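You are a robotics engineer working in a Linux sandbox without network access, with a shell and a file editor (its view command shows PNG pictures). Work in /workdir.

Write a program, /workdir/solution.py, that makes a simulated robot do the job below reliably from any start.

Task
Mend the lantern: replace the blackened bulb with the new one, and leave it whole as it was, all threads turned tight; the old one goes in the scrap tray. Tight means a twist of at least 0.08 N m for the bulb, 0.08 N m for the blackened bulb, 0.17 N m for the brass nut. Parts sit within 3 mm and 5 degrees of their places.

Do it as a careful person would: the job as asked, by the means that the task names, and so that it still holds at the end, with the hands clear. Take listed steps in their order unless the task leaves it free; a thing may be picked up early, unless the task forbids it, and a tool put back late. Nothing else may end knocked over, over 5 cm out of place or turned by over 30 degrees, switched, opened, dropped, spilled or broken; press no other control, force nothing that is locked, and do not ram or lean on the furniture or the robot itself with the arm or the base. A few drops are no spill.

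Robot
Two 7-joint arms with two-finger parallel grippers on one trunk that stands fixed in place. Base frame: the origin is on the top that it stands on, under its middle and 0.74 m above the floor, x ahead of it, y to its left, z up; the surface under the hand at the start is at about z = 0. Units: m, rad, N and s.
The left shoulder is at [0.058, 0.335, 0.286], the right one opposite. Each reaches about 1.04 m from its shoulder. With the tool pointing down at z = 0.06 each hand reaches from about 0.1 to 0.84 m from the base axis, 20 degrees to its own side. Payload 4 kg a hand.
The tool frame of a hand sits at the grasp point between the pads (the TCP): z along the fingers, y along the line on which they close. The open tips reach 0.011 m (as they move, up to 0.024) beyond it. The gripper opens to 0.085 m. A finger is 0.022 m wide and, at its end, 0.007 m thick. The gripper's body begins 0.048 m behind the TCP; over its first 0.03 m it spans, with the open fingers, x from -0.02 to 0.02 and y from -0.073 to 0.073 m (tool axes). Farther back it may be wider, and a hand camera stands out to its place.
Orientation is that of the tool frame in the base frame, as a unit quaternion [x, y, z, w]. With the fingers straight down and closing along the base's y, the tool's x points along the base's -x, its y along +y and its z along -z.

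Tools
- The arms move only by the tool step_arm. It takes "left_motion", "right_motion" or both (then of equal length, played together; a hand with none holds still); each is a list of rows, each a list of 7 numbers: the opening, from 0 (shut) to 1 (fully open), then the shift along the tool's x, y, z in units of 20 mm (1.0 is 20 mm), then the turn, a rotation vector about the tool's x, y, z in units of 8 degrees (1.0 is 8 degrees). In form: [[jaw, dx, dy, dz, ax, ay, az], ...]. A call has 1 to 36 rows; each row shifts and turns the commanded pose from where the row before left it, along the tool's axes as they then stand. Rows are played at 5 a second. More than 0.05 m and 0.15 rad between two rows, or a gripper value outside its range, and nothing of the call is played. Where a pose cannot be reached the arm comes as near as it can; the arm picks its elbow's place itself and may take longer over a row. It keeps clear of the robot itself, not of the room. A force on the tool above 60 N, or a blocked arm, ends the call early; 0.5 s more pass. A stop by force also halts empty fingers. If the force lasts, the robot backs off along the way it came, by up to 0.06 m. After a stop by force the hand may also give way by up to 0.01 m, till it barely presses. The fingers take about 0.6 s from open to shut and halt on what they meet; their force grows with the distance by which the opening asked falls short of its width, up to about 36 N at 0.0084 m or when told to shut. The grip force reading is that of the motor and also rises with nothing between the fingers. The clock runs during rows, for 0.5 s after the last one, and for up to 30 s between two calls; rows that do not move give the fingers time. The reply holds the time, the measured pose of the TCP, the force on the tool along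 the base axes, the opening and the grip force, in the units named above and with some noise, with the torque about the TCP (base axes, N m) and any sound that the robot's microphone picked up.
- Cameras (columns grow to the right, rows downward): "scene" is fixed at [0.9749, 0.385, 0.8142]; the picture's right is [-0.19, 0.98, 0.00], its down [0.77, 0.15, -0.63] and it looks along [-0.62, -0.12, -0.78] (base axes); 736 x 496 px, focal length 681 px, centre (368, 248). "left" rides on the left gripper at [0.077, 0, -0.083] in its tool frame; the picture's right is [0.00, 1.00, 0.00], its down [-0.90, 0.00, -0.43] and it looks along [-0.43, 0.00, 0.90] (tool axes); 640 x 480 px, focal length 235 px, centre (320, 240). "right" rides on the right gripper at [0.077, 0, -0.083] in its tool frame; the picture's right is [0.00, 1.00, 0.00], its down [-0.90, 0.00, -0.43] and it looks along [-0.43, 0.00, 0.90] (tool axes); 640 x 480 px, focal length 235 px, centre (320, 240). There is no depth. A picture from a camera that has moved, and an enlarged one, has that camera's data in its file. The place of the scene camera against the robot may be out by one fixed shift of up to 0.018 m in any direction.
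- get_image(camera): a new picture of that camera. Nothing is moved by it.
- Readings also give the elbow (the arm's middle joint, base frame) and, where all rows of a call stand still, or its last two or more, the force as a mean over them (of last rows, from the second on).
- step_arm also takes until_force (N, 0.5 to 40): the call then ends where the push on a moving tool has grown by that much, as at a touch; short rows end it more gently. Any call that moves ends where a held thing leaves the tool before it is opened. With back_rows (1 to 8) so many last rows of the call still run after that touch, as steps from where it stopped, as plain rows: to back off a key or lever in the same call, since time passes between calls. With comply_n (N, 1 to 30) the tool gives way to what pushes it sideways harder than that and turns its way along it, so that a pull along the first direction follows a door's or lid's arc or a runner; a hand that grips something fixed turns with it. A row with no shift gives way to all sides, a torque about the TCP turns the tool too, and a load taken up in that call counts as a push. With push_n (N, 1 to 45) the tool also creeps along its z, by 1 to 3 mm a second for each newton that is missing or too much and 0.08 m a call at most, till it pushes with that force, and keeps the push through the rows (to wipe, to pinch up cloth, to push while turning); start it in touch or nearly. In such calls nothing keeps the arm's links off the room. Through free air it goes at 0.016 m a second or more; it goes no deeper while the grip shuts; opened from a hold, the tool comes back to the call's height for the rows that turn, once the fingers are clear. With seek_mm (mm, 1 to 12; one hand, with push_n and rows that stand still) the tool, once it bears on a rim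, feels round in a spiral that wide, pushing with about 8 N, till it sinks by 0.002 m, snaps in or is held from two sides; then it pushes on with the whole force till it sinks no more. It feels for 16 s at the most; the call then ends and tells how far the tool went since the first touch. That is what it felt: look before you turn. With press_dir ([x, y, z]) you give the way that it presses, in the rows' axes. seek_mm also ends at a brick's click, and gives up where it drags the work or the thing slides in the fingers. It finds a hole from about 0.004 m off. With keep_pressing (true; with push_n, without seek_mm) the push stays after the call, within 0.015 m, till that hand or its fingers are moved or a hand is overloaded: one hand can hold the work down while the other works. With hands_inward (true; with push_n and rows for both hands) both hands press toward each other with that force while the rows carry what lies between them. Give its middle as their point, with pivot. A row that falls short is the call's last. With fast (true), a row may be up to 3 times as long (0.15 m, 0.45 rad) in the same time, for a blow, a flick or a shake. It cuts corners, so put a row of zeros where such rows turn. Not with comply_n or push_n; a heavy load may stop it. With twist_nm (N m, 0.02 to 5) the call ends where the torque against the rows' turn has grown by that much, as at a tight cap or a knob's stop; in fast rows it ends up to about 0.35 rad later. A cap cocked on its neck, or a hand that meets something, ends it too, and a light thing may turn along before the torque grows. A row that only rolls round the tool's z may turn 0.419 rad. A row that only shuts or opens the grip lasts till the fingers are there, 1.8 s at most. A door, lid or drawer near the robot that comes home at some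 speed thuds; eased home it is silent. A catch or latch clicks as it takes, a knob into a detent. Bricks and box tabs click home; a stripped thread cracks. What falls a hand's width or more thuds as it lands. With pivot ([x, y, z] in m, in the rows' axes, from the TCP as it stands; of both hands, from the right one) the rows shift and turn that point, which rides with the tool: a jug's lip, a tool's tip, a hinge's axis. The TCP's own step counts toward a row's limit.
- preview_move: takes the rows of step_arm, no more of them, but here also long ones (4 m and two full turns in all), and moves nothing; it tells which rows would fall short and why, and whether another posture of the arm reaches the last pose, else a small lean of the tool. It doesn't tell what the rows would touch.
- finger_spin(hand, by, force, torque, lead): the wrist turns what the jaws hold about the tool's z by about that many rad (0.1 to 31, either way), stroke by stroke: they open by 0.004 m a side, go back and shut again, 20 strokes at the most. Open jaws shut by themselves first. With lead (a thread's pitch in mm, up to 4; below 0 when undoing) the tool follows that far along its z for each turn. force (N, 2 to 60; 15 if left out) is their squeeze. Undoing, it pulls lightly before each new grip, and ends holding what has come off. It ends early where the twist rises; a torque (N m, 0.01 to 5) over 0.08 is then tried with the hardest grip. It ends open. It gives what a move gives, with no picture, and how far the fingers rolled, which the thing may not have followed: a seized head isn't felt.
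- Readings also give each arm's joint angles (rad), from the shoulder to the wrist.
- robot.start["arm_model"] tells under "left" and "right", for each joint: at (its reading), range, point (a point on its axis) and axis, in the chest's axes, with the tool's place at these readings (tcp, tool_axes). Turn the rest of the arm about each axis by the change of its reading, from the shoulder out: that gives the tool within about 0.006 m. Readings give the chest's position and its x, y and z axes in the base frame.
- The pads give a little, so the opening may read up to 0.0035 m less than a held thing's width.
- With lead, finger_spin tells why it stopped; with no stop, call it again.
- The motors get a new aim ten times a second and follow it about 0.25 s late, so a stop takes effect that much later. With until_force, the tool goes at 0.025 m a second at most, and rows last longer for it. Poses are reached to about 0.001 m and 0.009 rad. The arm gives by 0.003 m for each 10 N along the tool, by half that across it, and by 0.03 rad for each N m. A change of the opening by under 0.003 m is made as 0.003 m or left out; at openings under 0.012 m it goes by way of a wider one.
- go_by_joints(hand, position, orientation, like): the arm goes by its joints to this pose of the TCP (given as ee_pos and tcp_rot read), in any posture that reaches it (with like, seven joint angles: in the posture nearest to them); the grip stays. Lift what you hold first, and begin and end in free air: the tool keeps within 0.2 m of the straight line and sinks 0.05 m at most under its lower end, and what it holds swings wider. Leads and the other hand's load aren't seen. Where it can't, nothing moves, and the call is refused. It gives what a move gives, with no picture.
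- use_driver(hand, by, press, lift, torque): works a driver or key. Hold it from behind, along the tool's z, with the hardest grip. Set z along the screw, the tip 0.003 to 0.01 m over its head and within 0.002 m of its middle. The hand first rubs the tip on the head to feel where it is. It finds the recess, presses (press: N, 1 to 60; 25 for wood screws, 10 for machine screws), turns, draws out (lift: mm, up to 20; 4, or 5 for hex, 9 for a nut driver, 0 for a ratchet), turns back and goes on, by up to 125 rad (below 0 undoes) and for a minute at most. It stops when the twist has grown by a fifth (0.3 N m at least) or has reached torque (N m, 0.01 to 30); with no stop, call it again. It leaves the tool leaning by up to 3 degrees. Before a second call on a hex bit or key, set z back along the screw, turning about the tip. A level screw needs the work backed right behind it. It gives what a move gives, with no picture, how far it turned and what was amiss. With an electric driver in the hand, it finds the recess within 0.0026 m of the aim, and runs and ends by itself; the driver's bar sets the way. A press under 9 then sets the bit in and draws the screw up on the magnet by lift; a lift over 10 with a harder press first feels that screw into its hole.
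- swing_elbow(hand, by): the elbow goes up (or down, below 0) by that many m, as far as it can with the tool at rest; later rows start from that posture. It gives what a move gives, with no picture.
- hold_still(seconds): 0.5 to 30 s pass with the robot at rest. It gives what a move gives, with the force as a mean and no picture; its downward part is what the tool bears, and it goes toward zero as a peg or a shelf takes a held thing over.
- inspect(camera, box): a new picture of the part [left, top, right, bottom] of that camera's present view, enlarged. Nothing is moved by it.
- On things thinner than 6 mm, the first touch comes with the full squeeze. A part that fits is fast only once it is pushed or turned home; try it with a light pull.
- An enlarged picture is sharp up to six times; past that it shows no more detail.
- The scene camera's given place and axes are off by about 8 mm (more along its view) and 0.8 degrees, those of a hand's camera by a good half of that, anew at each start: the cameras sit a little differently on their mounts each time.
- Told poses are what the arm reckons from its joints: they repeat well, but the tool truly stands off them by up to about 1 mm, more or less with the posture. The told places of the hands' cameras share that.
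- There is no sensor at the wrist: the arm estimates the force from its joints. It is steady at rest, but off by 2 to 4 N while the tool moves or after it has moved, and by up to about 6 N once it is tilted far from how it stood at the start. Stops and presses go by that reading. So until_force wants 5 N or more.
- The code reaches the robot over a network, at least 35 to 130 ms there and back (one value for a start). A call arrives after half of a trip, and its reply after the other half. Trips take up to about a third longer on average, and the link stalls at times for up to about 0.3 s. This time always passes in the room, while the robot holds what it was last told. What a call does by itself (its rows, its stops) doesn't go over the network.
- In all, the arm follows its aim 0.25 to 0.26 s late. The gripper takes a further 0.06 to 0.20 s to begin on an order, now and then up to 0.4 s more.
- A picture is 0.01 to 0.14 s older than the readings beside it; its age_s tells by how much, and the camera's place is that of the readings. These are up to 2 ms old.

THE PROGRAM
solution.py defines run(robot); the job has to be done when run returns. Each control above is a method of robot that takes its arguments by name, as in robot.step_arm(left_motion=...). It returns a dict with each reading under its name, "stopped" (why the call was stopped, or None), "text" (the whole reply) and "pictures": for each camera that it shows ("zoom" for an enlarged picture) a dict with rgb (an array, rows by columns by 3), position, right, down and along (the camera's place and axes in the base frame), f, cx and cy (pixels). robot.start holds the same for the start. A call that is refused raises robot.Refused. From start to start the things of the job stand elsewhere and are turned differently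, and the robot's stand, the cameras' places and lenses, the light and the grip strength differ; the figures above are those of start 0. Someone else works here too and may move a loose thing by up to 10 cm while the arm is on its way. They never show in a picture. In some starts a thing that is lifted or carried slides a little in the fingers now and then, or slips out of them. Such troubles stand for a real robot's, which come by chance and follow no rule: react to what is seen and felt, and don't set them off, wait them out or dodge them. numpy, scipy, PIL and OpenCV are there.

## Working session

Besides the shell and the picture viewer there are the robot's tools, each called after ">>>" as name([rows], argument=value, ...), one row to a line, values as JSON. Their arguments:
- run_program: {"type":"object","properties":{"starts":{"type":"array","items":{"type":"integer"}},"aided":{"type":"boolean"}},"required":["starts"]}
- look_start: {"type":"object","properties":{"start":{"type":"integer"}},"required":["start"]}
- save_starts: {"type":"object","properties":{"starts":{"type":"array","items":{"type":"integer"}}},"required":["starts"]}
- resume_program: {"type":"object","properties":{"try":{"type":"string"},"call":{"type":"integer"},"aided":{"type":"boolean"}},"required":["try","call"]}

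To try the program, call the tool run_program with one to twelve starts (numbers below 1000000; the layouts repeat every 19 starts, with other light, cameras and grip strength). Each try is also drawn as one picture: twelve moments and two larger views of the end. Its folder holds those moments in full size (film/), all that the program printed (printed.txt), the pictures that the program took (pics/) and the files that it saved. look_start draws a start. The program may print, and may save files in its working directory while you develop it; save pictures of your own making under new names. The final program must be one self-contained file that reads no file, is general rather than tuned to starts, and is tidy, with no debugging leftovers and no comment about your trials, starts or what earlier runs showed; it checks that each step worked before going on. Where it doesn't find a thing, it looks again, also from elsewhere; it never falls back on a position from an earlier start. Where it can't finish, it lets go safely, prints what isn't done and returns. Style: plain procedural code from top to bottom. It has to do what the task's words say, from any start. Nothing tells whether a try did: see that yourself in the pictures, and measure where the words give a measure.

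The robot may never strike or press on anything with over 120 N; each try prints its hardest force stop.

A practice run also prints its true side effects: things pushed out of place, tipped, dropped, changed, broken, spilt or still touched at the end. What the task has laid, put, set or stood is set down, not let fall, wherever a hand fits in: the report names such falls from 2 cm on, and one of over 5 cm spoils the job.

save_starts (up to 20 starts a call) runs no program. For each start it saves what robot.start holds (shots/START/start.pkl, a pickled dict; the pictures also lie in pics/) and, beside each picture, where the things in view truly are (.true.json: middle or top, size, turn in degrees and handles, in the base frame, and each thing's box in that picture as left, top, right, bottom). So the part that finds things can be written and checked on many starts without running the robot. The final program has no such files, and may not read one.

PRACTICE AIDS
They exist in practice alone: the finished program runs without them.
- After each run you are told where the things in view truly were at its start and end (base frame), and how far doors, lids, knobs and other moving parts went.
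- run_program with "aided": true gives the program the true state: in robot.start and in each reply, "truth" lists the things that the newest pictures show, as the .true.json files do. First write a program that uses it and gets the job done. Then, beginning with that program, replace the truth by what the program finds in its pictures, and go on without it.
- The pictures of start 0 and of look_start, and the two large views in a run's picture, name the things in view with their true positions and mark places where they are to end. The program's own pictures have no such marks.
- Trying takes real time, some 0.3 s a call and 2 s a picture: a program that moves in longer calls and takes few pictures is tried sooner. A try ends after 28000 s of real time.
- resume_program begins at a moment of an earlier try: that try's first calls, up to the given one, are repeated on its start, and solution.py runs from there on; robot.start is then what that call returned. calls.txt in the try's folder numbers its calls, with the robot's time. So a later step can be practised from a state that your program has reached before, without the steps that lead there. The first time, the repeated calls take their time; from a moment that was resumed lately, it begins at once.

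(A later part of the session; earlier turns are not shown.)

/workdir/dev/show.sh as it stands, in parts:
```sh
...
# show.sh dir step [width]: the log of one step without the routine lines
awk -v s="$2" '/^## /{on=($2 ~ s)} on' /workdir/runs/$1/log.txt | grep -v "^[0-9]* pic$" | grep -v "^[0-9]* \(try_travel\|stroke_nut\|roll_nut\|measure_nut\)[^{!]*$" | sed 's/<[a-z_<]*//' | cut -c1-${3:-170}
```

```bash
cd /workdir && awk '/^## put_back_nut/{n++} n==2' runs/022_start55/log.txt | sed 's/<[a-z_<]*//; s/F\[[^]]*\] M[-0-9.]* //; s/{[^}]*}//g' | grep -v "pic\|  = " | cut -c1-130 | head -62
```

```text
## put_back_nut at call 446 t1003
448 try_travel r t1004 294.4 -441.0 218.8 y-87 l15 w32.1/0 e-3 q[-0.9  0.1 -0.2  2.1 -0.2  1.1  2.4]
449 try_travel r t1010 322.4 -893.2 217.9 y115 l0 w32.1/0 e22 q[-0.9  0.9  0.5  0.9 -0.4  1.5  0.2]
450 set_opening l t1010 292.7 112.6 379.4 y137 l0 w32.1/0 e1
452 try_travel l t1015 237.5 -310.2 204.6 y118 l15 w32.1/0 e-0 q[ 1.4  0.7  0.1  1.1  0.   1.  -0.2]
453 try_travel l t1017 235.8 -311.4 115.7 y118 l15 w32.1/0 e-1 q[ 1.4  0.8  0.1  1.2  0.   0.8 -0.3]
456 try_travel l t1018 235.4 -311.5 203.5 y118 l15 w32.1/0 e0 q[ 1.4  0.7  0.   1.1  0.   1.  -0.3]
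457 try_travel l t1019 236.6 -310.7 205.4 y118 l15 w32.1/0 e0 q[ 1.4  0.7  0.   1.1  0.   1.  -0.3]
458 try_travel l t1020 235.4 -311.9 105.1 y118 l15 w32.1/0 e-1 q[ 1.4  0.8  0.1  1.3  0.   0.8 -0.3]
460 close_in l t1021 236.9 -309.4 105.4 y118 l15 w32.1/0 e-1
461 close_in l t1023 236.3 -310.2 84.4 y118 l15 w32.1/0 e-1
462 set_opening l t1024 236.4 -310.9 85.9 y118 l15 w24.9/23 e-1 
463 carry_nut l t1026 236.2 -310.4 107.4 y118 l15 w24.9/23 e-1 
464 carry_nut l t1027 199.6 -336.3 107.8 y93 l15 w24.9/22 e8 
466 lower_into l t1028 200.8 -336.3 109.3 y93 l15 w24.9/22 e7 
467 land l t1028 200.8 -336.3 109.5 y93 l15 w24.9/22 e7
468 land l t1029 200.5 -336.1 109.2 y93 l15 w24.9/22 e8 
469 feel_down l t1032 200.4 -336.3 94.9 y93 l15 w24.9/22 e8 !row 10 (left hand): force 
470 set_opening l t1033 200.4 -336.3 94.8 y93 l15 w32.1/0 e8
471 stroke_nut l t1034 198.7 -337.2 95.1 y118 l15 w32.1/0 e-1
472 stroke_nut l t1044 198.5 -336.8 94.7 y118 l15 w32.4/0 e-0 
473 stroke_nut l t1045 197.5 -336.5 94.4 y118 l15 w32.4/0 e-0
474 stroke_nut l t1056 197.6 -336.4 94.4 y118 l15 w32.1/0 e-1 
475 stroke_nut l t1056 197.4 -337.7 94.7 y118 l15 w32.1/0 e-1
476 stroke_nut l t1066 198.1 -336.7 95.2 y118 l15 w32.1/0 e-1 
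477 measure_nut l t1068 199.5 -336.7 94.9 y93 l15 w32.1/0 e8
479 stroke_nut l t1070 198.0 -336.7 94.2 y118 l15 w32.1/0 e-1
480 stroke_nut l t1080 198.5 -337.0 93.7 y118 l15 w32.1/0 e-1 
481 stroke_nut l t1081 198.4 -337.0 93.6 y118 l15 w32.1/0 e-1
482 stroke_nut l t1091 198.1 -336.0 94.2 y118 l15 w32.1/0 e-2 
483 stroke_nut l t1092 197.9 -337.3 92.7 y117 l15 w32.1/0 e-1
484 stroke_nut l t1102 197.7 -337.3 93.7 y118 l15 w32.1/0 e-2 
485 measure_nut l t1103 200.1 -335.9 93.0 y93 l15 w32.1/0 e8
487 roll_nut l t1105 197.6 -336.7 94.4 y118 l15 w32.1/0 e-1
488 roll_nut l t1106 194.2 -328.8 92.2 y118 l15 w27.9/0 e-1
489 roll_nut l t1113 194.4 -328.5 91.7 y118 l15 w27.9/0 e-1 
490 roll_nut l t1114 193.5 -328.7 92.8 y118 l15 w27.9/0 e-1
491 roll_nut l t1120 193.7 -328.7 93.2 y118 l15 w27.9/0 e-2 
492 roll_nut l t1121 193.9 -329.8 92.8 y118 l15 w27.9/0 e-2
493 roll_nut l t1128 193.7 -328.8 92.2 y118 l15 w27.9/0 e-1 
494 roll_nut l t1129 193.5 -329.0 93.2 y118 l15 w27.9/0 e-1
495 roll_nut l t1135 194.1 -329.0 92.5 y118 l15 w27.9/0 e-1 
496 roll_nut l t1136 193.3 -329.4 92.7 y118 l15 w27.9/0 e-1
497 roll_nut l t1147 193.9 -329.0 93.6 y118 l15 w27.9/0 e92  
498 roll_nut l t1148 193.1 -329.2 92.5 y118 l15 w27.9/0 e93
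499 roll_nut l t1155 193.4 -328.4 91.7 y118 l15 w27.9/0 e92 
500 roll_nut l t1155 193.5 -329.2 93.3 y118 l14 w27.9/0 e93
501 roll_nut l t1158 193.4 -329.0 93.2 y118 l15 w27.9/0 e92 
502 roll_nut l t1160 198.0 -336.7 93.3 y118 l15 w32.1/0 e92
503 measure_nut l t1161 201.1 -337.3 96.2 y93 l15 w32.1/0 e96 !the left upper arm leant on something, up to 22 N 
505 roll_nut l t1162 197.1 -335.6 85.0 y118 l15 w32.1/0 e93 !the left upper arm leant on something, up to 17 N 
506 roll_nut l t1164 193.4 -328.5 89.0 y118 l15 w27.9/0 e93
507 roll_nut l t1170 193.5 -328.5 89.9 y118 l15 w27.9/0 e93 
508 roll_nut l t1171 193.2 -328.6 88.6 y118 l15 w27.9/0 e92
509 roll_nut l t1174 194.2 -328.7 88.5 y118 l15 w27.9/0 e92 
510 roll_nut l t1176 197.7 -337.0 89.3 y118 l15 w32.1/0 e93
511 measure_nut l t1177 199.8 -337.7 92.9 y93 l16 w32.1/0 e96 !the left upper arm leant on something, up to 17 N 
513 tighten_nut l t1178 198.0 -334.9 84.4 y118 l14 w32.1/0 e92 !the left upper arm leant on something, up to 16 N 
514 set_opening l t1179 197.3 -335.5 84.8 y118 l15 w23.7/33 e92
515 tighten_nut l t1182 199.9 -335.1 84.9 y94 l14 w24.3/34 e95 !the left upper arm leant on something, up to 15 N  
516 set_opening l t1184 200.0 -335.2 85.1 y94 l14 w32.1/0 e95 !the left upper arm leant on something, up to 9 N
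517 tighten_nut l t1185 198.6 -337.2 91.6 y117 l15 w32.1/0 e93 !the left upper arm leant on something, up to 5 N 
```

```bash
cd /workdir && grep -B4 -A22 "left the tool" runs/022_start39/log.txt | sed 's/<[a-z_<]*//; s/ q\[[^]]*\]//; s/F\[[^]]*\] M[-0-9.]* //' | cut -c1-220; grep -B6 -A3 "RAISE" runs/022_start50/log.txt | sed 's/<[a-z_<]*//; s/ q\[[^]]*\]//; s/F\[[^]]*\] M[-0-9.]* //' | cut -c1-200; ls runs/022_start49/pics | tail -30 | tr '\n' ' '; sed -n '500,506p' runs/022_start55/calls.txt | cut -c1-200
```

```text
329 put_back_cage r t840 559.1 -713.5 157.9 y143 l0 w22.1/38 e9 {cage [ 560 -713   85] y-127 t0 hand[ 0.1 -0.8 72.9]}
330 pic
  = cage_in_hand ([0.0004 0.0004 0.1351], -0.00448)
332 try_travel r t841 559.9 -714.2 172.5 y143 l0 w12.4/0 e9 {cage [ 580 -718   76] y-127 t16 hand[18.  -9.  96.6]}
333 try_travel r t842 559.1 -713.5 172.3 y143 l0 w11.5/0 e9 !row 1 (right hand): the held thing left the tool {cage [ 564 -724   64] y-143 t0}
334 set_opening r t843 558.9 -713.0 172.2 y143 l0 w49.6/0 e9 {cage [ 563 -724   64] y-142 t0}
335 leave r t844 559.2 -713.9 221.7 y143 l0 w49.6/0 e9
  RAISE put_back_cage Slipped('the right hand lost what it held') ['put_back_cage', 'travel_to_any', 'try_travel', 'follow']
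336 _run_code r t846 559.5 -713.6 221.8 y143 l0 w49.6/0 e9
## put_back_cage at call 336 t846
337 set_opening r t847 559.5 -713.6 221.8 y143 l0 w49.6/0 e9
339 try_travel r t848 558.6 -712.2 183.9 y143 l0 w49.9/0 e9
340 try_travel r t848 558.4 -713.4 174.0 y143 l0 w49.6/0 e9
341 pic
  = find_cage ([ 0.5626 -0.724   0.0015], -4.05657)
343 try_travel r t850 558.4 -713.3 184.6 y143 l0 w49.6/0 e9
344 try_travel r t851 563.0 -724.2 183.5 y128 l0 w49.6/0 e11
345 try_travel r t852 561.9 -724.0 167.8 y128 l0 w49.9/0 e11
346 close_in r t852 563.1 -724.2 166.9 y128 l0 w49.6/0 e11
347 close_in r t854 562.5 -723.0 137.0 y128 l0 w49.6/0 e11
348 set_opening r t856 562.3 -723.8 137.1 y128 l0 w22.1/38 e11 {cage [ 564 -724   64] y-142 t0 hand[ 1.5 -1.2 73.1]}
349 put_back_cage r t857 562.7 -723.8 157.4 y128 l0 w22.1/38 e11 {cage [ 564 -724   84] y-142 t0 hand[ 1.3 -0.9 73.4]}
350 pic
  = cage_in_hand ([0.0016 0.0002 0.135 ], 0.00059)
352 try_travel r t858 562.3 -723.0 171.3 y128 l0 w22.1/38 e11 {cage [ 564 -723   98] y-142 t0 hand[ 1.4 -1.3 73.3]}
353 try_travel r t862 245.2 -390.7 321.4 y-135 l0 w22.1/38 e-1 {cage [ 246 -390  248] y-45 t0 hand[ 1.3 -0.1 73.4]}
354 try_travel r t863 246.6 -390.5 317.9 y-135 l0 w22.1/37 e-1 {cage [ 247 -390  245] y-45 t0 hand[ 1.  -0.1 72.9]}
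269 try_travel r t662 256.9 -380.0 182.7 y43 l60 w31.6/22 e10 {bulb [ 240 -396  164] y107 t11 hand[-4.4 -0.4 29.5]}
270 try_travel r t665 656.4 -436.9 68.8 y80 l30 w31.3/19 e-12 {bulb [ 659 -418   45] y175 t102 hand[-4.6  0.5 30.1]}
271 try_travel r t666 656.6 -436.9 64.6 y80 l30 w31.3/19 e-12 {bulb [ 659 -418   41] y175 t102 hand[-4.7  0.7 30. ]}
272 feel_down r t669 656.2 -436.4 45.4 y80 l30 w31.3/19 e-12 !row 13 (right hand): force {bulb [ 659 -417   21] y175 t101 hand[-4.8  0.5 30.9]}
273 set_opening r t670 656.2 -436.4 45.3 y80 l30 w46.4/0 e-12 {bulb [ 665 -417   17] y171 t91 hand[-3.7 -5.4 34.8]}
274 lay_new_bulb r t671 655.0 -436.5 94.9 y80 l30 w46.1/0 e-11
  RAISE fit_new_bulb Misfit('the new bulb has slid in the fingers') ['wrapped', 'fit_new_bulb', 'stand_new_bulb']
275 _run_code r t673 656.0 -436.4 95.0 y80 l30 w46.1/0 e-12
## fit_new_bulb at call 275 t673
276 set_opening r t674 656.0 -436.4 95.0 y80 l30 w46.1/0 e-12
362_zoom.json 362_zoom.png 371_zoom.json 371_zoom.png 382_zoom.json 382_zoom.png 386_zoom.json 386_zoom.png 390_zoom.json 390_zoom.png 399_zoom.json 399_zoom.png 475_zoom.json 475_zoom.png 485_zoom.json 485_zoom.png 496_zoom.json 496_zoom.png 500_zoom.json 500_zoom.png 504_zoom.json 504_zoom.png 509_zoom.json 509_zoom.png 513_zoom.json 513_zoom.png 517_zoom.json 517_zoom.png 522_zoom.json 522_zoom.png 500 1155.4 s step_arm
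501 1158.5 s step_arm
502 1159.8 s step_arm
503 1161.1 s step_arm
504 1161.1 s inspect
505 1162.3 s step_arm
506 1163.6 s step_arm
```

View /workdir/runs/022_start49/film.png

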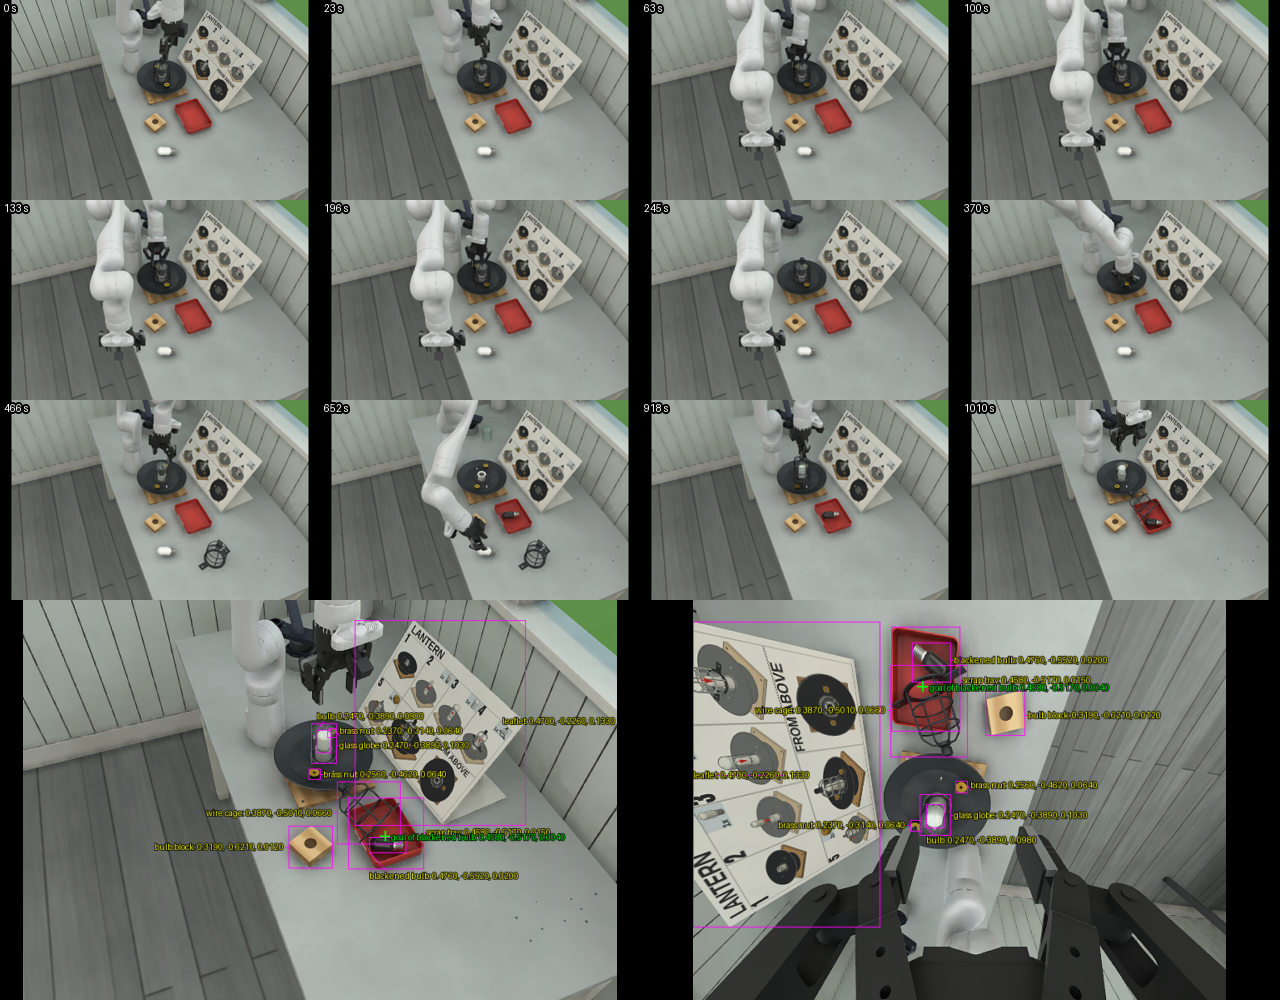

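```bash
cd /workdir; wc -l src/*.py; cat src/00_sizes.py src/10_motion.py
```

```text
   57 src/00_sizes.py
  289 src/10_motion.py
  127 src/20_pictures.py
  178 src/30_finders.py
  248 src/50_common.py
  223 src/60_nuts.py
  347 src/70_parts.py
   37 src/90_run.py
 1506 total
"""Mend the lantern: nuts, cage and globe off, bulb exchanged, everything back and tight."""
import cv2
import numpy as np
from scipy import ndimage
from scipy.optimize import least_squares
from scipy.spatial.transform import Rotation

UP = np.array([0.0, 0.0, 1.0])
FULL_OPENING = 0.085
ROW_SHIFT, ROW_TURN = 0.02, np.radians(8)
UPPER_ARM, FOREARM, WRIST_TO_TOOL = 0.421, 0.314, 0.31
MAP_CELL, MAP_REACH, CLEARANCE = 0.004, 1.4, 0.035

# Sizes of the parts, and their heights over the table in the whole lantern.
DISH_RADIUS, DISH_TOP, DISH_FLOOR = 0.121, 0.068, 0.056
STUD_RADIUS = 0.066
NUT_RADIUS, NUT_TOP, NUT_THREAD, NUT_PITCH = 0.01237, 0.075, 0.0062, 0.001
TAB_THICKNESS, TAB_HOLE, KNOB_WIDTH = 0.003, 0.0035, 0.0215
GLOBE_RADIUS, GLOBE_SHOULDER = 0.029, 0.076
BULB_RADIUS, BULB_LENGTH, BULB_GLASS, BULB_PITCH = 0.0165, 0.079, 0.053, 0.0036
GLASS_ALONG, GLASS_RADII = [-0.0265, -0.0183, 0.013, 0.0165, 0.0195, 0.0265], [0.0125, 0.0165, 0.0165, 0.0153, 0.013, 0.0045]
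BULB_SEATED, BULB_LOOSE, SOCKET_TOP = 0.058, 0.070, 0.086
TRAY_TOP, TRAY_FLOOR, BLOCK_TOP = 0.03, 0.004, 0.026
LEAFLET_LENGTH, LEAFLET_DEPTH, LEAFLET_TOP = 0.42, 0.2, 0.27

# The middle of the lantern as (radius, top) steps, by its topmost part; and a part on the table as (radius, top).
STAGES = {"socket": [(0.021, SOCKET_TOP)], "bulb": [(0.025, BULB_LOOSE + BULB_LENGTH)], "globe": [(GLOBE_RADIUS, 0.15)],
          "cage": [(0.045, 0.15), (0.03, 0.165), (0.013, 0.184)]}
ON_TABLE = {"bulb": (0.05, 2 * BULB_RADIUS), "globe": (0.045, 0.094), "cage": (0.08, 0.128)}

# How the parts are held: the tool's height over the part's foot, and the jaws' openings.
CAGE_HOLD, GLOBE_HOLD, BULB_HOLD = 0.137, 0.072, 0.071
NUT_LEAN, NUT_DEPTH, NUT_SWEEP = np.radians(15), 0.019, np.radians([17, 42])
NUT_CLEAR, NUT_ROLL, NUT_GRIP = 0.032, 0.028, 0.018
BULB_CLEAR, BULB_GRIP, TRAY_LEAN = 0.046, 0.026, np.radians(48)
GLOBE_CLEAR, GLOBE_GRIP = 0.08, 0.052
CAGE_CLEAR, CAGE_GRIP = 0.05, 0.012

state = {}


class Trouble(Exception):
    """A step did not work."""


class NoWay(Trouble):
    """The hand gets to none of the poses that would do."""


class Slipped(Trouble):
    """The fingers do not hold what they should."""


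class Misfit(Slipped):
    """What the fingers hold does not go into its place."""


# ---------------------------------------------------------------- geometry

def unit(angle):
    return np.array([np.cos(angle), np.sin(angle), 0.0])


def heading_of(vector):
    return np.arctan2(vector[1], vector[0])


def wrap(angle):
    return (angle + np.pi) % (2 * np.pi) - np.pi


def at_height(point, z):
    return np.array([point[0], point[1], z])


def gap(a, b):
    return np.hypot(a[..., 0] - b[..., 0], a[..., 1] - b[..., 1])


def turned(vector):
    return Rotation.from_rotvec(vector).as_matrix()


def turn_of(matrix):
    return Rotation.from_matrix(matrix).as_rotvec()


def attitude(heading, lean=0.0):
    """Fingers down, the camera away from heading, the wrist leaning toward it."""
    return turned(heading * UP) @ np.diag([-1.0, 1.0, -1.0]) @ turned([0.0, lean, 0.0])


def heading_and_swing(axes):
    pivot = np.cross(-UP, axes[:, 2])
    sine = np.linalg.norm(pivot)
    swing = pivot / max(sine, 1e-9) * np.arctan2(sine, -axes[2, 2])
    return heading_of((turned(-swing) @ axes)[:, 1]) - np.pi / 2, swing


def circle(middle, radius, count=24):
    return np.array([middle + radius * unit(2 * np.pi * i / count) for i in range(count)])


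def lattice(low, high):
    sides = [np.linspace(a, b, 2 + int((b - a) / 0.012)) for a, b in zip(low, high)]
    return np.stack(np.meshgrid(*sides), -1).reshape(-1, 3)


def disc(radius, cell, size=None):
    steps = np.arange(-round((size or radius) / cell), round((size or radius) / cell) + 1) * cell
    return (np.hypot(*np.meshgrid(steps, steps)) <= radius).astype(np.float32)


# ---------------------------------------------------------------- moving

def command(control, **arguments):
    reply = getattr(state["robot"], control)(**arguments)
    state["now"].update(reply)
    return reply


def reading(hand, name):
    return np.array(state["now"][f"{hand}_{name}"])


def pose(hand):
    return reading(hand, "ee_pos"), Rotation.from_quat(reading(hand, "tcp_rot")).as_matrix()


def shoulder(hand):
    points = state["robot"].start["arm_model"][hand]["point"]
    return at_height(points[0], points[1][2]) + state["now"]["chest position"]


def rows_along(start, path, longest, widest=0.147):
    """Rows through (place, axes, opening) points, in whole steps of 0.1 mm and 1 mrad."""
    place, axes = start
    rows = []
    for goal, goal_axes, opening in path:
        count = max(np.linalg.norm(goal - place) / longest, np.linalg.norm(turn_of(axes.T @ goal_axes)) / widest)
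        for left in range(max(1, int(np.ceil(count))), 0, -1):
            shift = np.round(axes.T @ (goal - place) / left, 4)
            turn = np.round(turn_of(axes.T @ goal_axes) / left, 3)
            place, axes = place + axes @ shift, axes @ turned(turn)
            rows.append([float(x) for x in (opening / FULL_OPENING, *shift / ROW_SHIFT, *turn / ROW_TURN)])
    return rows


def follow(hand, path, start=None, longest=0.04, **options):
    """Play a path; true if it ended at the touch or twist that was asked for."""
    rows = rows_along(start or pose(hand), path, longest)
    state["opening"][hand] = path[-1][2]
    for first in range(0, len(rows), 36):
        reply = command("step_arm", **{f"{hand}_motion": rows[first:first + 36]}, **options)
        why = reply["stopped"] or ""
        if "left the tool" in why:
            raise Slipped(f"the {hand} hand lost what it held")
        if "out of reach" in reply["text"]:
            raise Trouble(f"the {hand} hand fell short of its path")
        if "asked" in why:
            return True
        if why:
            raise Trouble(why)
    return False


def move(hand, place, axes=None, opening=None, **options):
    axes = pose(hand)[1] if axes is None else axes
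    return follow(hand, [(place, axes, state["opening"][hand] if opening is None else opening)], **options)


def rise(hand, by, **options):
    return move(hand, pose(hand)[0] + by * UP, **options)


def set_opening(hand, opening):
    move(hand, *pose(hand), opening)
    return float(reading(hand, "gripper_width"))


def in_reach(hand, poses):
    rows = rows_along(pose(hand), [(*each, state["opening"][hand]) for each in poses], longest=9, widest=9)
    return "every row is in reach" in state["robot"].preview_move(**{f"{hand}_motion": rows})["text"]


def elbow_and_wrist(hand, place, axes):
    """Where these joints lie for a pose of the tool, with the elbow up."""
    wrist = place - WRIST_TO_TOOL * axes[:, 2]
    span = np.linalg.norm(wrist - shoulder(hand))
    out = (wrist - shoulder(hand)) / span
    up = (UP - out[2] * out) / np.sqrt(1 - out[2] ** 2)
    cosine = min(1.0, (UPPER_ARM ** 2 + span ** 2 - FOREARM ** 2) / (2 * UPPER_ARM * span))
    return shoulder(hand) + UPPER_ARM * (cosine * out + np.sqrt(1 - cosine ** 2) * up), wrist


def arm_spans(hand, place, axes):
    """Whether the wrist of this pose lies at a workable distance from the shoulder."""
    return 0.238 < np.linalg.norm(elbow_and_wrist(hand, place, axes)[1] - shoulder(hand)) < 0.728


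def strain(hand, place, axes):
    """Over 1 where this pose needs the arm folded or stretched far, or the wrist nearly straight, bent or twisted far."""
    elbow, wrist = elbow_and_wrist(hand, place, axes)
    span, aside = np.linalg.norm(wrist - shoulder(hand)), unit(heading_of(wrist - shoulder(hand)) + np.pi / 2)
    forearm = (wrist - elbow) / np.linalg.norm(wrist - elbow)
    hinge = np.cross(forearm, axes[:, 2]) / np.linalg.norm(np.cross(forearm, axes[:, 2]))
    bend, roll, twist = np.arccos(np.clip([forearm @ axes[:, 2], hinge @ aside, -hinge @ axes[:, 1]], -1, 1))
    return max(span / 0.69, 0.26 / span, abs(bend - 1.1) / 0.85, roll / 1.8, twist / 1.8)


def easy_headings(hand, place, count):
    """Headings all round, those that twist the wrist least at this place first."""
    turns = sorted((wrap(2 * np.pi * i / count) for i in range(count)), key=abs)
    return [heading_of(shoulder(hand) - place) + turn for turn in turns]


def upright_poses(hand, place, count=4):
    return [(place, attitude(heading)) for heading in easy_headings(hand, place, count)]


def within_reach(hand, place):
    """The nearest place at the same height that the hand reaches with its fingers down."""
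    away, up = at_height(place - shoulder(hand), 0.0), place[2] + WRIST_TO_TOOL - shoulder(hand)[2]
    distance = np.linalg.norm(away)
    return place + away * (np.clip(distance, 0.19, np.sqrt(0.71 ** 2 - up ** 2)) / distance - 1)


def straighten(hand):
    """Bring the arm back into its plain posture, high over the table."""
    place, axes = pose(hand)
    way_up = [(place + 0.06 * UP, axes), (within_reach(hand, at_height(place, 0.36)), axes)]
    if place[2] < 0.3:
        if not in_reach(hand, way_up):
            return
        follow(hand, [(*each, state["opening"][hand]) for each in way_up])
    bearing, sense = heading_of(state.get("lantern", place) - shoulder(hand)), 1 if hand == "right" else -1
    for distance in (0.42, 0.55, 0.3):
        for turn in (0.0, 1.5, -1.5):
            try:
                command("go_by_joints", hand=hand, like=[sense * bearing, 0.3, 0.0, 1.6, 0.0, 1.2, sense * turn],
                        position=list(at_height(shoulder(hand) + distance * unit(bearing), 0.36)),
                        orientation=list(Rotation.from_matrix(attitude(bearing + np.pi + turn)).as_quat()))
                return
            except state["robot"].Refused:
                continue


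def mind_posture(hand):
    """Keep the elbow up, and the shoulder and the wrist from staying turned over."""
    if reading(hand, "elbow")[2] < elbow_and_wrist(hand, *pose(hand))[0][2] - 0.03:
        command("swing_elbow", hand=hand, by=0.3)
    joints = reading(hand, "joint angles")
    if abs(joints[2]) > 1.5 or abs(joints[4]) > 2.2 or joints[5] < 0:
        straighten(hand)


# ---------------------------------------------------------------- keeping clear

def tip_reach(opening):
    return np.sqrt(0.0572 ** 2 - (opening / 2 - 0.0057) ** 2) - 0.0335


def hand_points(opening):
    """Points that fill the fingers, their links, the camera and the wrist, in the tool's frame."""
    tip, pad = tip_reach(opening), opening / 2
    half = np.vstack([lattice(*box) for box in (
        ((-0.011, pad, tip - 0.01), (0.011, pad + 0.008, tip)),
        ((-0.011, pad, tip - 0.044), (0.011, pad + 0.013, tip - 0.01)),
        ((-0.0135, 0, -0.04), (0.0135, pad + 0.031, tip - 0.044)),
        ((-0.0195, 0, -0.09), (0.0195, 0.06 + 0.155 * opening, -0.04)),
        ((-0.053, 0, -0.122), (0.098, 0.015, -0.084)),
        ((-0.0375, 0, -0.14), (0.0375, 0.0375, -0.103)),
        ((-0.05, 0, -0.36), (0.075, 0.05, -0.138)))])
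    return np.vstack([half, half * [1, -1, 1]])


def map_cells(points):
    return np.round((np.asarray(points)[:, :2] + MAP_REACH) / MAP_CELL).astype(np.int32)


def height_map(margin, without=()):
    """How high things stand over each cell of the table, each widened by the margin."""
    heights = np.zeros((round(2 * MAP_REACH / MAP_CELL),) * 2, np.float32)
    slabs = [slab for name, thing in state["things"].items() if name not in without for slab in thing]
    for outline, top in sorted(slabs, key=lambda slab: slab[1]):
        cv2.fillConvexPoly(heights, cv2.convexHull(map_cells(outline)), float(top))
    return cv2.dilate(heights, disc(margin, MAP_CELL).astype(np.uint8))


def headroom(heights, hand, points, place, axes):
    """How far these points of the hand stay over everything, and the forearm too, wherever the elbow swings."""
    elbow, wrist = elbow_and_wrist(hand, place, axes)
    out = (wrist - shoulder(hand)) / np.linalg.norm(wrist - shoulder(hand))
    forearms = np.vstack([np.linspace(wrist, wrist + turned(swing * out) @ (elbow - wrist), 12) for swing in (-0.8, 0.0, 0.8)])
    spots = np.vstack([place + points @ axes.T, *(forearms[:, None] + circle(-0.055 * UP, 0.06, 6))])
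    columns, rows = map_cells(spots).T
    return (spots[:, 2] - heights[rows, columns]).min()


def crossings(hand, start, goal):
    """Ways from one pose to another, in an arc about the shoulder: the wrist unwinding first, then round the other way."""
    (first, swing), (last, goal_swing) = heading_and_swing(start[1]), heading_and_swing(goal[1])
    (bearing, goal_bearing), ranges = zip(*((heading_of(p - shoulder(hand)), gap(p, shoulder(hand))) for p, _ in (start, goal)))
    sweep = wrap(goal_bearing - bearing)
    roll = reading(hand, "joint angles")[6] * (1 if hand == "right" else -1)
    best = wrap(last - goal_bearing - np.pi) - roll - wrap(first - bearing - np.pi - roll) + sweep
    for spin in (best, best - np.copysign(2 * np.pi, best)):
        count = max(gap(start[0], goal[0]) / 0.035, abs(spin) / 0.28, np.linalg.norm(goal_swing - swing) / 0.14)
        yield [(at_height(shoulder(hand) + np.interp(s, (0, 1), ranges) * unit(bearing + s * sweep), np.interp(s, (0, 1), (start[0][2], goal[0][2]))),
                turned(swing + s * (goal_swing - swing)) @ attitude(first + s * spin))
               for s in np.linspace(0, 1, 2 + min(int(count), 28))]


def try_travel(hand, place, axes, then=()):
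    """Go up, over everything and down to a pose, if that and the poses after it are in reach."""
    heights = height_map(0.012)
    points = np.vstack([hand_points(state["opening"][hand]), *state["load"][hand]])
    for way in crossings(hand, pose(hand), (place, axes)):
        least = ndimage.maximum_filter1d([p[2] + CLEARANCE - headroom(heights, hand, points, p, a) for p, a in way], 3)
        least = np.minimum(np.maximum.accumulate(least), np.maximum.accumulate(least[::-1])[::-1])
        way = [(at_height(p, max(p[2], z)), a) for (p, a), z in zip(way, least)]
        if least.max() < 0.5 and in_reach(hand, [*way, (place, axes), *then]):
            if way[0][0][2] > pose(hand)[0][2] + 0.002:
                move(hand, *way[0])
            follow(hand, [(*each, state["opening"][hand]) for each in way[1:]])
            if way[-1][0][2] > place[2] + 0.002:
                move(hand, place, axes)
            return True
    return False


def travel_to_any(hand, poses, above=0.0):
    """Travel to a height above the first of these poses that can be reached, and return that pose."""
    poses = sorted((each for each in poses if arm_spans(hand, *each)), key=lambda each: max(1.0, strain(hand, *each)))
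    for ready in (mind_posture, straighten) if poses else ():
        ready(hand)
        for place, axes in poses[:40]:
            if try_travel(hand, place + above * UP, axes, [(place, axes)]):
                return place, axes
    raise NoWay(f"the {hand} hand finds no clear way")


def travel(hand, place, axes, above=0.0):
    travel_to_any(hand, [(place, axes)], above)
```

```bash
cd /workdir; cat src/20_pictures.py src/30_finders.py
```

```text
# ---------------------------------------------------------------- pictures

def mounted(picture, mount):
    """A picture with its camera's place and axes, corrected by a shift and a turn of the mount."""
    axes = np.column_stack([picture["right"], picture["down"], picture["along"]])
    return dict(picture, place=picture["position"] + axes @ mount[:3], axes=axes @ turned(mount[3:]))


def project(view, points):
    local = (np.asarray(points) - view["place"]) @ view["axes"]
    return view["f"] * local[..., :2] / np.maximum(local[..., 2:], 1e-4) + [view["cx"], view["cy"]]


def onto_level(view, point, z):
    """Where the line of sight through a point meets the level z."""
    sight = point - view["place"]
    return view["place"] + sight * (z - view["place"][2]) / sight[2]


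def hand_camera(hand):
    """The hand's camera as it stands now, without a new picture."""
    start = state["robot"].start
    first, (place, axes) = mounted(start["pictures"][hand], state["mount"][hand]), pose(hand)
    since = axes @ Rotation.from_quat(start[f"{hand}_tcp_rot"]).as_matrix().T
    return dict(first, place=place + since @ (first["place"] - start[f"{hand}_ee_pos"]), axes=since @ first["axes"])


def look(hand, middle=None, reach=None):
    """A new picture from the hand, enlarged to what lies within reach of middle."""
    if middle is None:
        return mounted(command("get_image", camera=hand)["pictures"][hand], state["mount"][hand])
    camera = hand_camera(hand)
    size = np.array(camera["rgb"].shape[1::-1])
    pixels = project(camera, circle(middle, reach))
    half = size * np.clip((np.ptp(pixels, axis=0) / size).max(), 1 / 6, 1) / 2
    centre = np.clip((pixels.min(0) + pixels.max(0)) / 2, half, size - half)
    box = [int(round(x)) for x in (*(centre - half), *(centre + half))]
    return mounted(command("inspect", camera=hand, box=box)["pictures"]["zoom"], state["mount"][hand])


def colours_at(view, points, blur=0.0):
    """Colours at a two-dimensional array of points; NaN outside the picture."""
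    image = view["rgb"].astype(np.float32)
    if blur:
        image = cv2.GaussianBlur(image, (0, 0), blur)
    pixels = np.clip(project(view, points) - 0.5, -9, 9999).astype(np.float32)
    return cv2.remap(image, pixels[..., 0], pixels[..., 1], cv2.INTER_LINEAR, borderValue=(np.nan,) * 3)


def level_grid(middle, reach, z, cell):
    steps = np.arange(-round(reach / cell), round(reach / cell) + 1) * cell
    x, y = np.meshgrid(middle[0] + steps, middle[1] + steps)
    return np.stack([x, y, np.full_like(x, z)], -1)


def share(values, kernel):
    """For each cell, the mean of the values under the kernel."""
    return cv2.filter2D(values.astype(np.float32), -1, kernel / kernel.sum(), borderType=cv2.BORDER_CONSTANT)


def peaks(score, grid, least, apart, most):
    score, found = np.nan_to_num(score), []
    while len(found) < most and score.max() > least:
        found.append(grid.reshape(-1, 3)[score.argmax()])
        score[gap(grid, found[-1]) < apart] = -np.inf
    return found


def patches(mask, grid, least):
    """The points of each connected patch of at least this area, the largest first."""
    labels, count = ndimage.label(mask)
    areas = np.bincount(labels.ravel())[1:] * gap(grid[0, 0], grid[0, 1]) ** 2
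    return [grid[labels == i + 1] for i in np.argsort(-areas) if areas[i] > least]


def brightness(colours):
    return colours.mean(-1)


def yellowness(colours):
    return colours[..., :2].mean(-1) - colours[..., 2]


def warmth(colours):
    return (colours[..., 0] - colours[..., 2]) / (brightness(colours) + 1e-3)


def is_brass(colours):
    red, green, blue = np.moveaxis(colours, -1, 0)
    return (blue < 0.62 * green) & (green > 0.62 * red) & (yellowness(colours) > 35)


def is_red(colours):
    return (colours[..., 0] > 1.7 * colours[..., 1]) & (colours[..., 0] > 0.25)


def against_table(view, grid, blur=0.0):
    """Colours on a grid, as multiples of the colour of the table round its middle."""
    colours = colours_at(view, grid, blur)
    near = colours[(gap(grid, grid.mean((0, 1))) < 0.35) & (np.abs(warmth(colours)) < 0.25)]
    if len(near) == 0:
        return colours * np.nan
    return colours / np.median(near[brightness(near) > 0.6 * np.percentile(brightness(near), 85)], axis=0)


def fit_circle(view, middle, radius, feature, leeway, rays=72):
    """Fit a level circle at whose edge the feature falls: its middle, its radius and the share of the edge seen."""
    ways = circle(np.zeros(3), 1.0, rays)
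    fit = np.array([middle[0], middle[1], radius])
    for span in (leeway, leeway / 2, leeway / 3):
        start = at_height(fit, middle[2])
        radii = fit[2] + np.linspace(-1.3, 1.3, 105) * span
        levels = feature(colours_at(view, start + radii[None, :, None] * ways[:, None], 1.0))
        fall = np.nan_to_num(-ndimage.gaussian_filter1d(levels, 0.00012 / (radii[1] - radii[0]), order=1))[:, 12:-12]
        sharp = fall.max(1) > max(1e-6, 0.3 * np.percentile(fall.max(1), 70))
        if sharp.sum() < rays / 4:
            return middle, radius, 0.0
        edge = (start + radii[12:-12][fall.argmax(1), None] * ways)[sharp]

        def misses(x):
            return np.append(gap(edge, x) - x[2], 0.3 * (x[2] - radius))

        for scale in (span / 3, 0.0002):
            fit = least_squares(misses, fit, loss="cauchy", f_scale=scale, x_scale=0.001).x
    return at_height(fit, middle[2]), fit[2], np.sum(np.abs(misses(fit)[:-1]) < 0.0005) / rays


# ---------------------------------------------------------------- finding things in a picture

def dishes_in(view, middle, reach):
    """Places where a dark round dish with brass on it may stand, the likeliest first."""
    cell = 0.005
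    grid = level_grid(middle, reach, DISH_TOP, cell)
    colours = colours_at(view, grid)
    dark = brightness(colours) < 0.62 * np.percentile(brightness(view["rgb"]), 70)
    rim = disc(0.112, cell) - disc(0.05, cell, 0.112)
    around = disc(0.17, cell) - disc(0.135, cell, 0.17)
    brass = share(is_brass(colours), disc(0.085, cell)) > 0.003
    return peaks(share(dark, rim) - share(dark, around) + 0.2 * brass, grid, 0.3, 0.1, 3)


def nuts_in(view, middle, reach):
    """Middle and radius of each nut's top face as it shows at the level of middle, the nearest first."""
    cell = 0.001
    grid = level_grid(middle, reach + 0.02, middle[2], cell)
    colours = colours_at(view, grid, 0.7)
    brass = is_brass(colours)
    if not brass.any():
        return []
    face = np.where(brass, np.minimum(1, yellowness(colours) / np.percentile(yellowness(colours)[brass], 40)), 0)
    score = share(face, disc(0.012, cell) - disc(0.004, cell, 0.012)) - share(face, disc(0.02, cell) - disc(0.014, cell, 0.02))
    fits = [fit_circle(view, place, NUT_RADIUS, yellowness, 0.003) for place in peaks(score, grid, 0.4, 0.02, 4)]
    return sorted(((place, radius) for place, radius, seen in fits
                   if seen > 0.5 and abs(radius / NUT_RADIUS - 1) < 0.2 and gap(place, middle) < reach),
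                  key=lambda fit: gap(fit[0], middle))


def solve_mount(sightings, nuts):
    """The camera's mount and the nuts' places that best explain where the nuts were sighted, and the misfit."""
    def misses(x):
        tops = [at_height(x[6 + 2 * i:], NUT_TOP) for i in (0, 1)]
        errors = [(project(mounted(picture, x[:6]), tops[i]) - pixel) / picture["f"]
                  * np.linalg.norm(tops[i] - picture["position"]) / 0.0004 for picture, i, pixel in sightings]
        return np.concatenate(errors + [x[:3] / 0.004, x[3:6] / 0.006, [(gap(*tops) - 2 * STUD_RADIUS) / 0.0002]])

    x = least_squares(misses, np.r_[np.zeros(6), nuts[0][:2], nuts[1][:2]], loss="soft_l1", f_scale=2, x_scale=0.001).x
    return x[:6], [at_height(x[6:], NUT_TOP), at_height(x[8:], NUT_TOP)], np.median(np.abs(misses(x))) * 0.0004


def bare_table_in(view, grid):
    colours = against_table(view, grid, 1.0)
    level = brightness(colours)
    smooth = np.hypot(*np.gradient(level)) < 0.035
    return smooth & (level > 0.75) & (level < 1.4) & (np.abs(warmth(colours)) < 0.06) & (gap(grid, view["place"]) < 0.42)


def wooden_things_in(view, middle, reach):
    grid = level_grid(middle, reach, BLOCK_TOP, 0.002)
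    colours = against_table(view, grid)
    wood = (warmth(colours) > 0.3) & ~is_red(colours) & (gap(grid, view["place"]) < 0.45)
    return patches(cv2.morphologyEx(wood.astype(np.uint8), cv2.MORPH_OPEN, np.ones((5, 5))), grid, 0.002)


def tray_in(view, middle, reach):
    """The corners of the red tray's rim, if all of it shows."""
    grid = level_grid(middle, reach, TRAY_TOP, 0.002)
    for patch in patches(is_red(against_table(view, grid)), grid, 0.012):
        frame = cv2.minAreaRect(patch[:, :2].astype(np.float32))
        if np.abs(np.sort(frame[1]) - [0.12, 0.16]).max() < 0.02:
            return np.array([at_height(corner, TRAY_TOP) for corner in cv2.boxPoints(frame)], float)
    return None


def holds_bulb(view, tray):
    """Whether something as large as a bulb hides the red floor of the tray with these corners."""
    steps = np.linspace(0.1, 0.9, 60)[:, None]
    colours = colours_at(view, tray[0] + steps[:, None] * (tray[1] - tray[0]) + steps * (tray[3] - tray[0]))
    return np.mean(colours[..., 0] < 1.4 * colours[..., 1]) > 0.05


def leaflet_in(views, lantern):
    """The leaning leaflet as a flight of slabs, from the edge that it stands on."""
    grid = level_grid(lantern, 0.45, 0.0, 0.003)
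    paper = np.zeros(grid.shape[:2], np.uint8)
    for view in views:
        colours = against_table(view, grid, 0.7)
        tint = np.nan_to_num(warmth(colours))
        seen = (tint > 0.05) & (tint < 0.2) & (brightness(colours) > 0.7) & (gap(grid, lantern) < 0.45)
        paper |= cv2.morphologyEx(seen.astype(np.uint8), cv2.MORPH_OPEN, np.ones((3, 3)))
    for patch in patches(cv2.morphologyEx(paper, cv2.MORPH_CLOSE, np.ones((7, 7))), grid, 0.01)[:1]:
        hull = cv2.approxPolyDP(cv2.convexHull(patch[:, :2].astype(np.float32)), 0.006, True)[:, 0]
        corners = [at_height(corner, 0.0) for corner in hull]
        edges = [(a, b) for a, b in zip(corners, corners[1:] + corners[:1]) if np.cross(b - a, lantern - a)[2] < 0]
        if edges:
            a, b = max(edges, key=lambda edge: gap(*edge))
            along = (b - a) / gap(a, b)
            spare, back = max(0.01, LEAFLET_LENGTH - gap(a, b)), np.cross(UP, along)
            return [([end + depth * back for end in (a - spare * along, b + spare * along)
                      for depth in (step * LEAFLET_DEPTH / 10, LEAFLET_DEPTH + 0.02)], (step + 1) * LEAFLET_TOP / 10)
                    for step in range(10)]
    return []


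def white_things_in(view, middle, reach):
    """Places where something white and as small as the bulb's glass lies, the likeliest first."""
    cell = 0.002
    grid = level_grid(middle, reach + 0.05, BULB_RADIUS, cell)
    white = np.nan_to_num(against_table(view, grid).min(-1), nan=1.0)
    score = share(white, disc(0.011, cell)) - np.maximum(1, share(np.maximum(white, 1), disc(0.046, cell) - disc(0.036, cell, 0.046)))
    return peaks(score * (gap(grid, middle) < reach), grid, 0.08, 0.05, 4)


def thread_in(view, glass, heading):
    """How strongly ribs of the bulb's pitch show beyond this end of its glass."""
    steps, sides = np.arange(0.031, 0.05, 0.0003), np.linspace(-0.008, 0.008, 9)[:, None, None] * unit(heading + np.pi / 2)
    slopes = np.gradient(brightness(colours_at(view, glass + steps[:, None] * unit(heading) + sides, 1.0)), axis=1)
    return np.abs(np.nan_to_num(slopes) @ (np.hanning(len(steps)) * np.exp(2j * np.pi * steps / BULB_PITCH))).mean()


def bulb_in(view, middle):
    """The middle of the lying bulb's glass, by the best fit of its outline, and the heading from its base to its tip."""
    cell = 0.0005
    grid, local = level_grid(middle, 0.055, middle[2], cell), level_grid(np.zeros(3), 0.032, 0.0, cell)
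    slopes = np.gradient(np.nan_to_num(brightness(against_table(view, grid, 1.0)), nan=1.0))
    edges = slopes / np.maximum(np.hypot(*slopes), 0.05)
    fits = []
    for heading in np.radians(np.arange(0, 360, 2)):
        radii = np.interp(local @ unit(heading), GLASS_ALONG, GLASS_RADII, left=0, right=0)
        outline = np.gradient(ndimage.gaussian_filter(1.0 * (np.abs(local @ unit(heading + np.pi / 2)) < radii), 0.8))
        score = sum(cv2.filter2D(edge, -1, part) for edge, part in zip(edges, outline)) / np.hypot(*outline).sum()
        score *= gap(grid, middle) < 0.022
        fits.append((score.max(), grid.reshape(-1, 3)[score.argmax()], heading))
    fits.sort(key=lambda fit: -fit[0])
    for score, glass, heading in fits[:30]:
        if score > 0.35 and thread_in(view, glass, heading + np.pi) > 3 * thread_in(view, glass, heading):
            return glass, heading
    return None


def cage_in(view, middle, reach):
    """The middle of the cage's foot, at the level of middle, and the heading of its tabs."""
    cell = 0.0015
    grid = level_grid(middle, reach + 0.095, middle[2], cell)
    dark = brightness(against_table(view, grid)) < 0.6
    local = level_grid(np.zeros(3), 0.095, 0.0, cell)
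    ring = share(dark, disc(0.044, cell, 0.095) - disc(0.037, cell, 0.095))
    best, found = 0.95, None
    for heading in np.radians(np.arange(0, 180, 4)):
        along, across = np.abs(local @ unit(heading)), np.abs(local @ unit(heading + np.pi / 2))
        tabs = (along > 0.045) & (along < 0.077) & (across < 0.009)
        beside = (along > 0.056) & (along < 0.09) & (across < 0.026) & ((across > 0.014) | (along > 0.082))
        score = (0.5 * ring + share(dark, 1.0 * tabs) - share(dark, 1.0 * beside)) * (gap(grid, middle) < reach)
        if score.max() > best:
            best, found = score.max(), (grid.reshape(-1, 3)[score.argmax()], heading)
    return found


def tab_holes_in(view, middle, heading):
    """The holes of both tabs, seen against the table; their known distance gives their height."""
    holes = []
    for guess in (middle + side * STUD_RADIUS * unit(heading) for side in (1, -1)):
        grid = level_grid(guess, 0.009, middle[2], 0.0002)
        level = np.nan_to_num(brightness(colours_at(view, grid, 1.0)))
        near = level[gap(grid, guess) < 0.006]
        light = level > (np.percentile(near, 25) + np.percentile(near, 93)) / 2
        spots = [patch.mean(0) for patch in patches(light, grid, 0.000012) if np.ptp(patch, axis=0).max() < 2.6 * TAB_HOLE]
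        if not spots:
            return None
        holes.append(min(spots, key=lambda spot: gap(spot, guess)))
    return [view["place"] + (hole - view["place"]) * 2 * STUD_RADIUS / gap(*holes) for hole in holes]


def globes_in(view, middle, reach):
    """Middles of faint round outlines as wide as the globe, at the level of middle, the likeliest first."""
    cell = 0.001
    grid = level_grid(middle, reach + 0.035, middle[2], cell)
    level = ndimage.gaussian_filter(np.nan_to_num(brightness(against_table(view, grid, 1.0)), nan=1.0), 0.8)
    slopes = np.gradient(level)
    rim = disc(GLOBE_RADIUS + 0.001, cell) - disc(GLOBE_RADIUS - 0.001, cell, GLOBE_RADIUS + 0.001)
    outward = (np.indices(rim.shape) - len(rim) // 2) * cell / GLOBE_RADIUS
    score = sum(cv2.filter2D(slope / np.maximum(np.hypot(*slopes), 0.008), -1, way * rim / rim.sum())
                for slope, way in zip(slopes, outward))
    return peaks(score * (gap(grid, middle) < reach), grid, 0.25, 0.03, 3)
```

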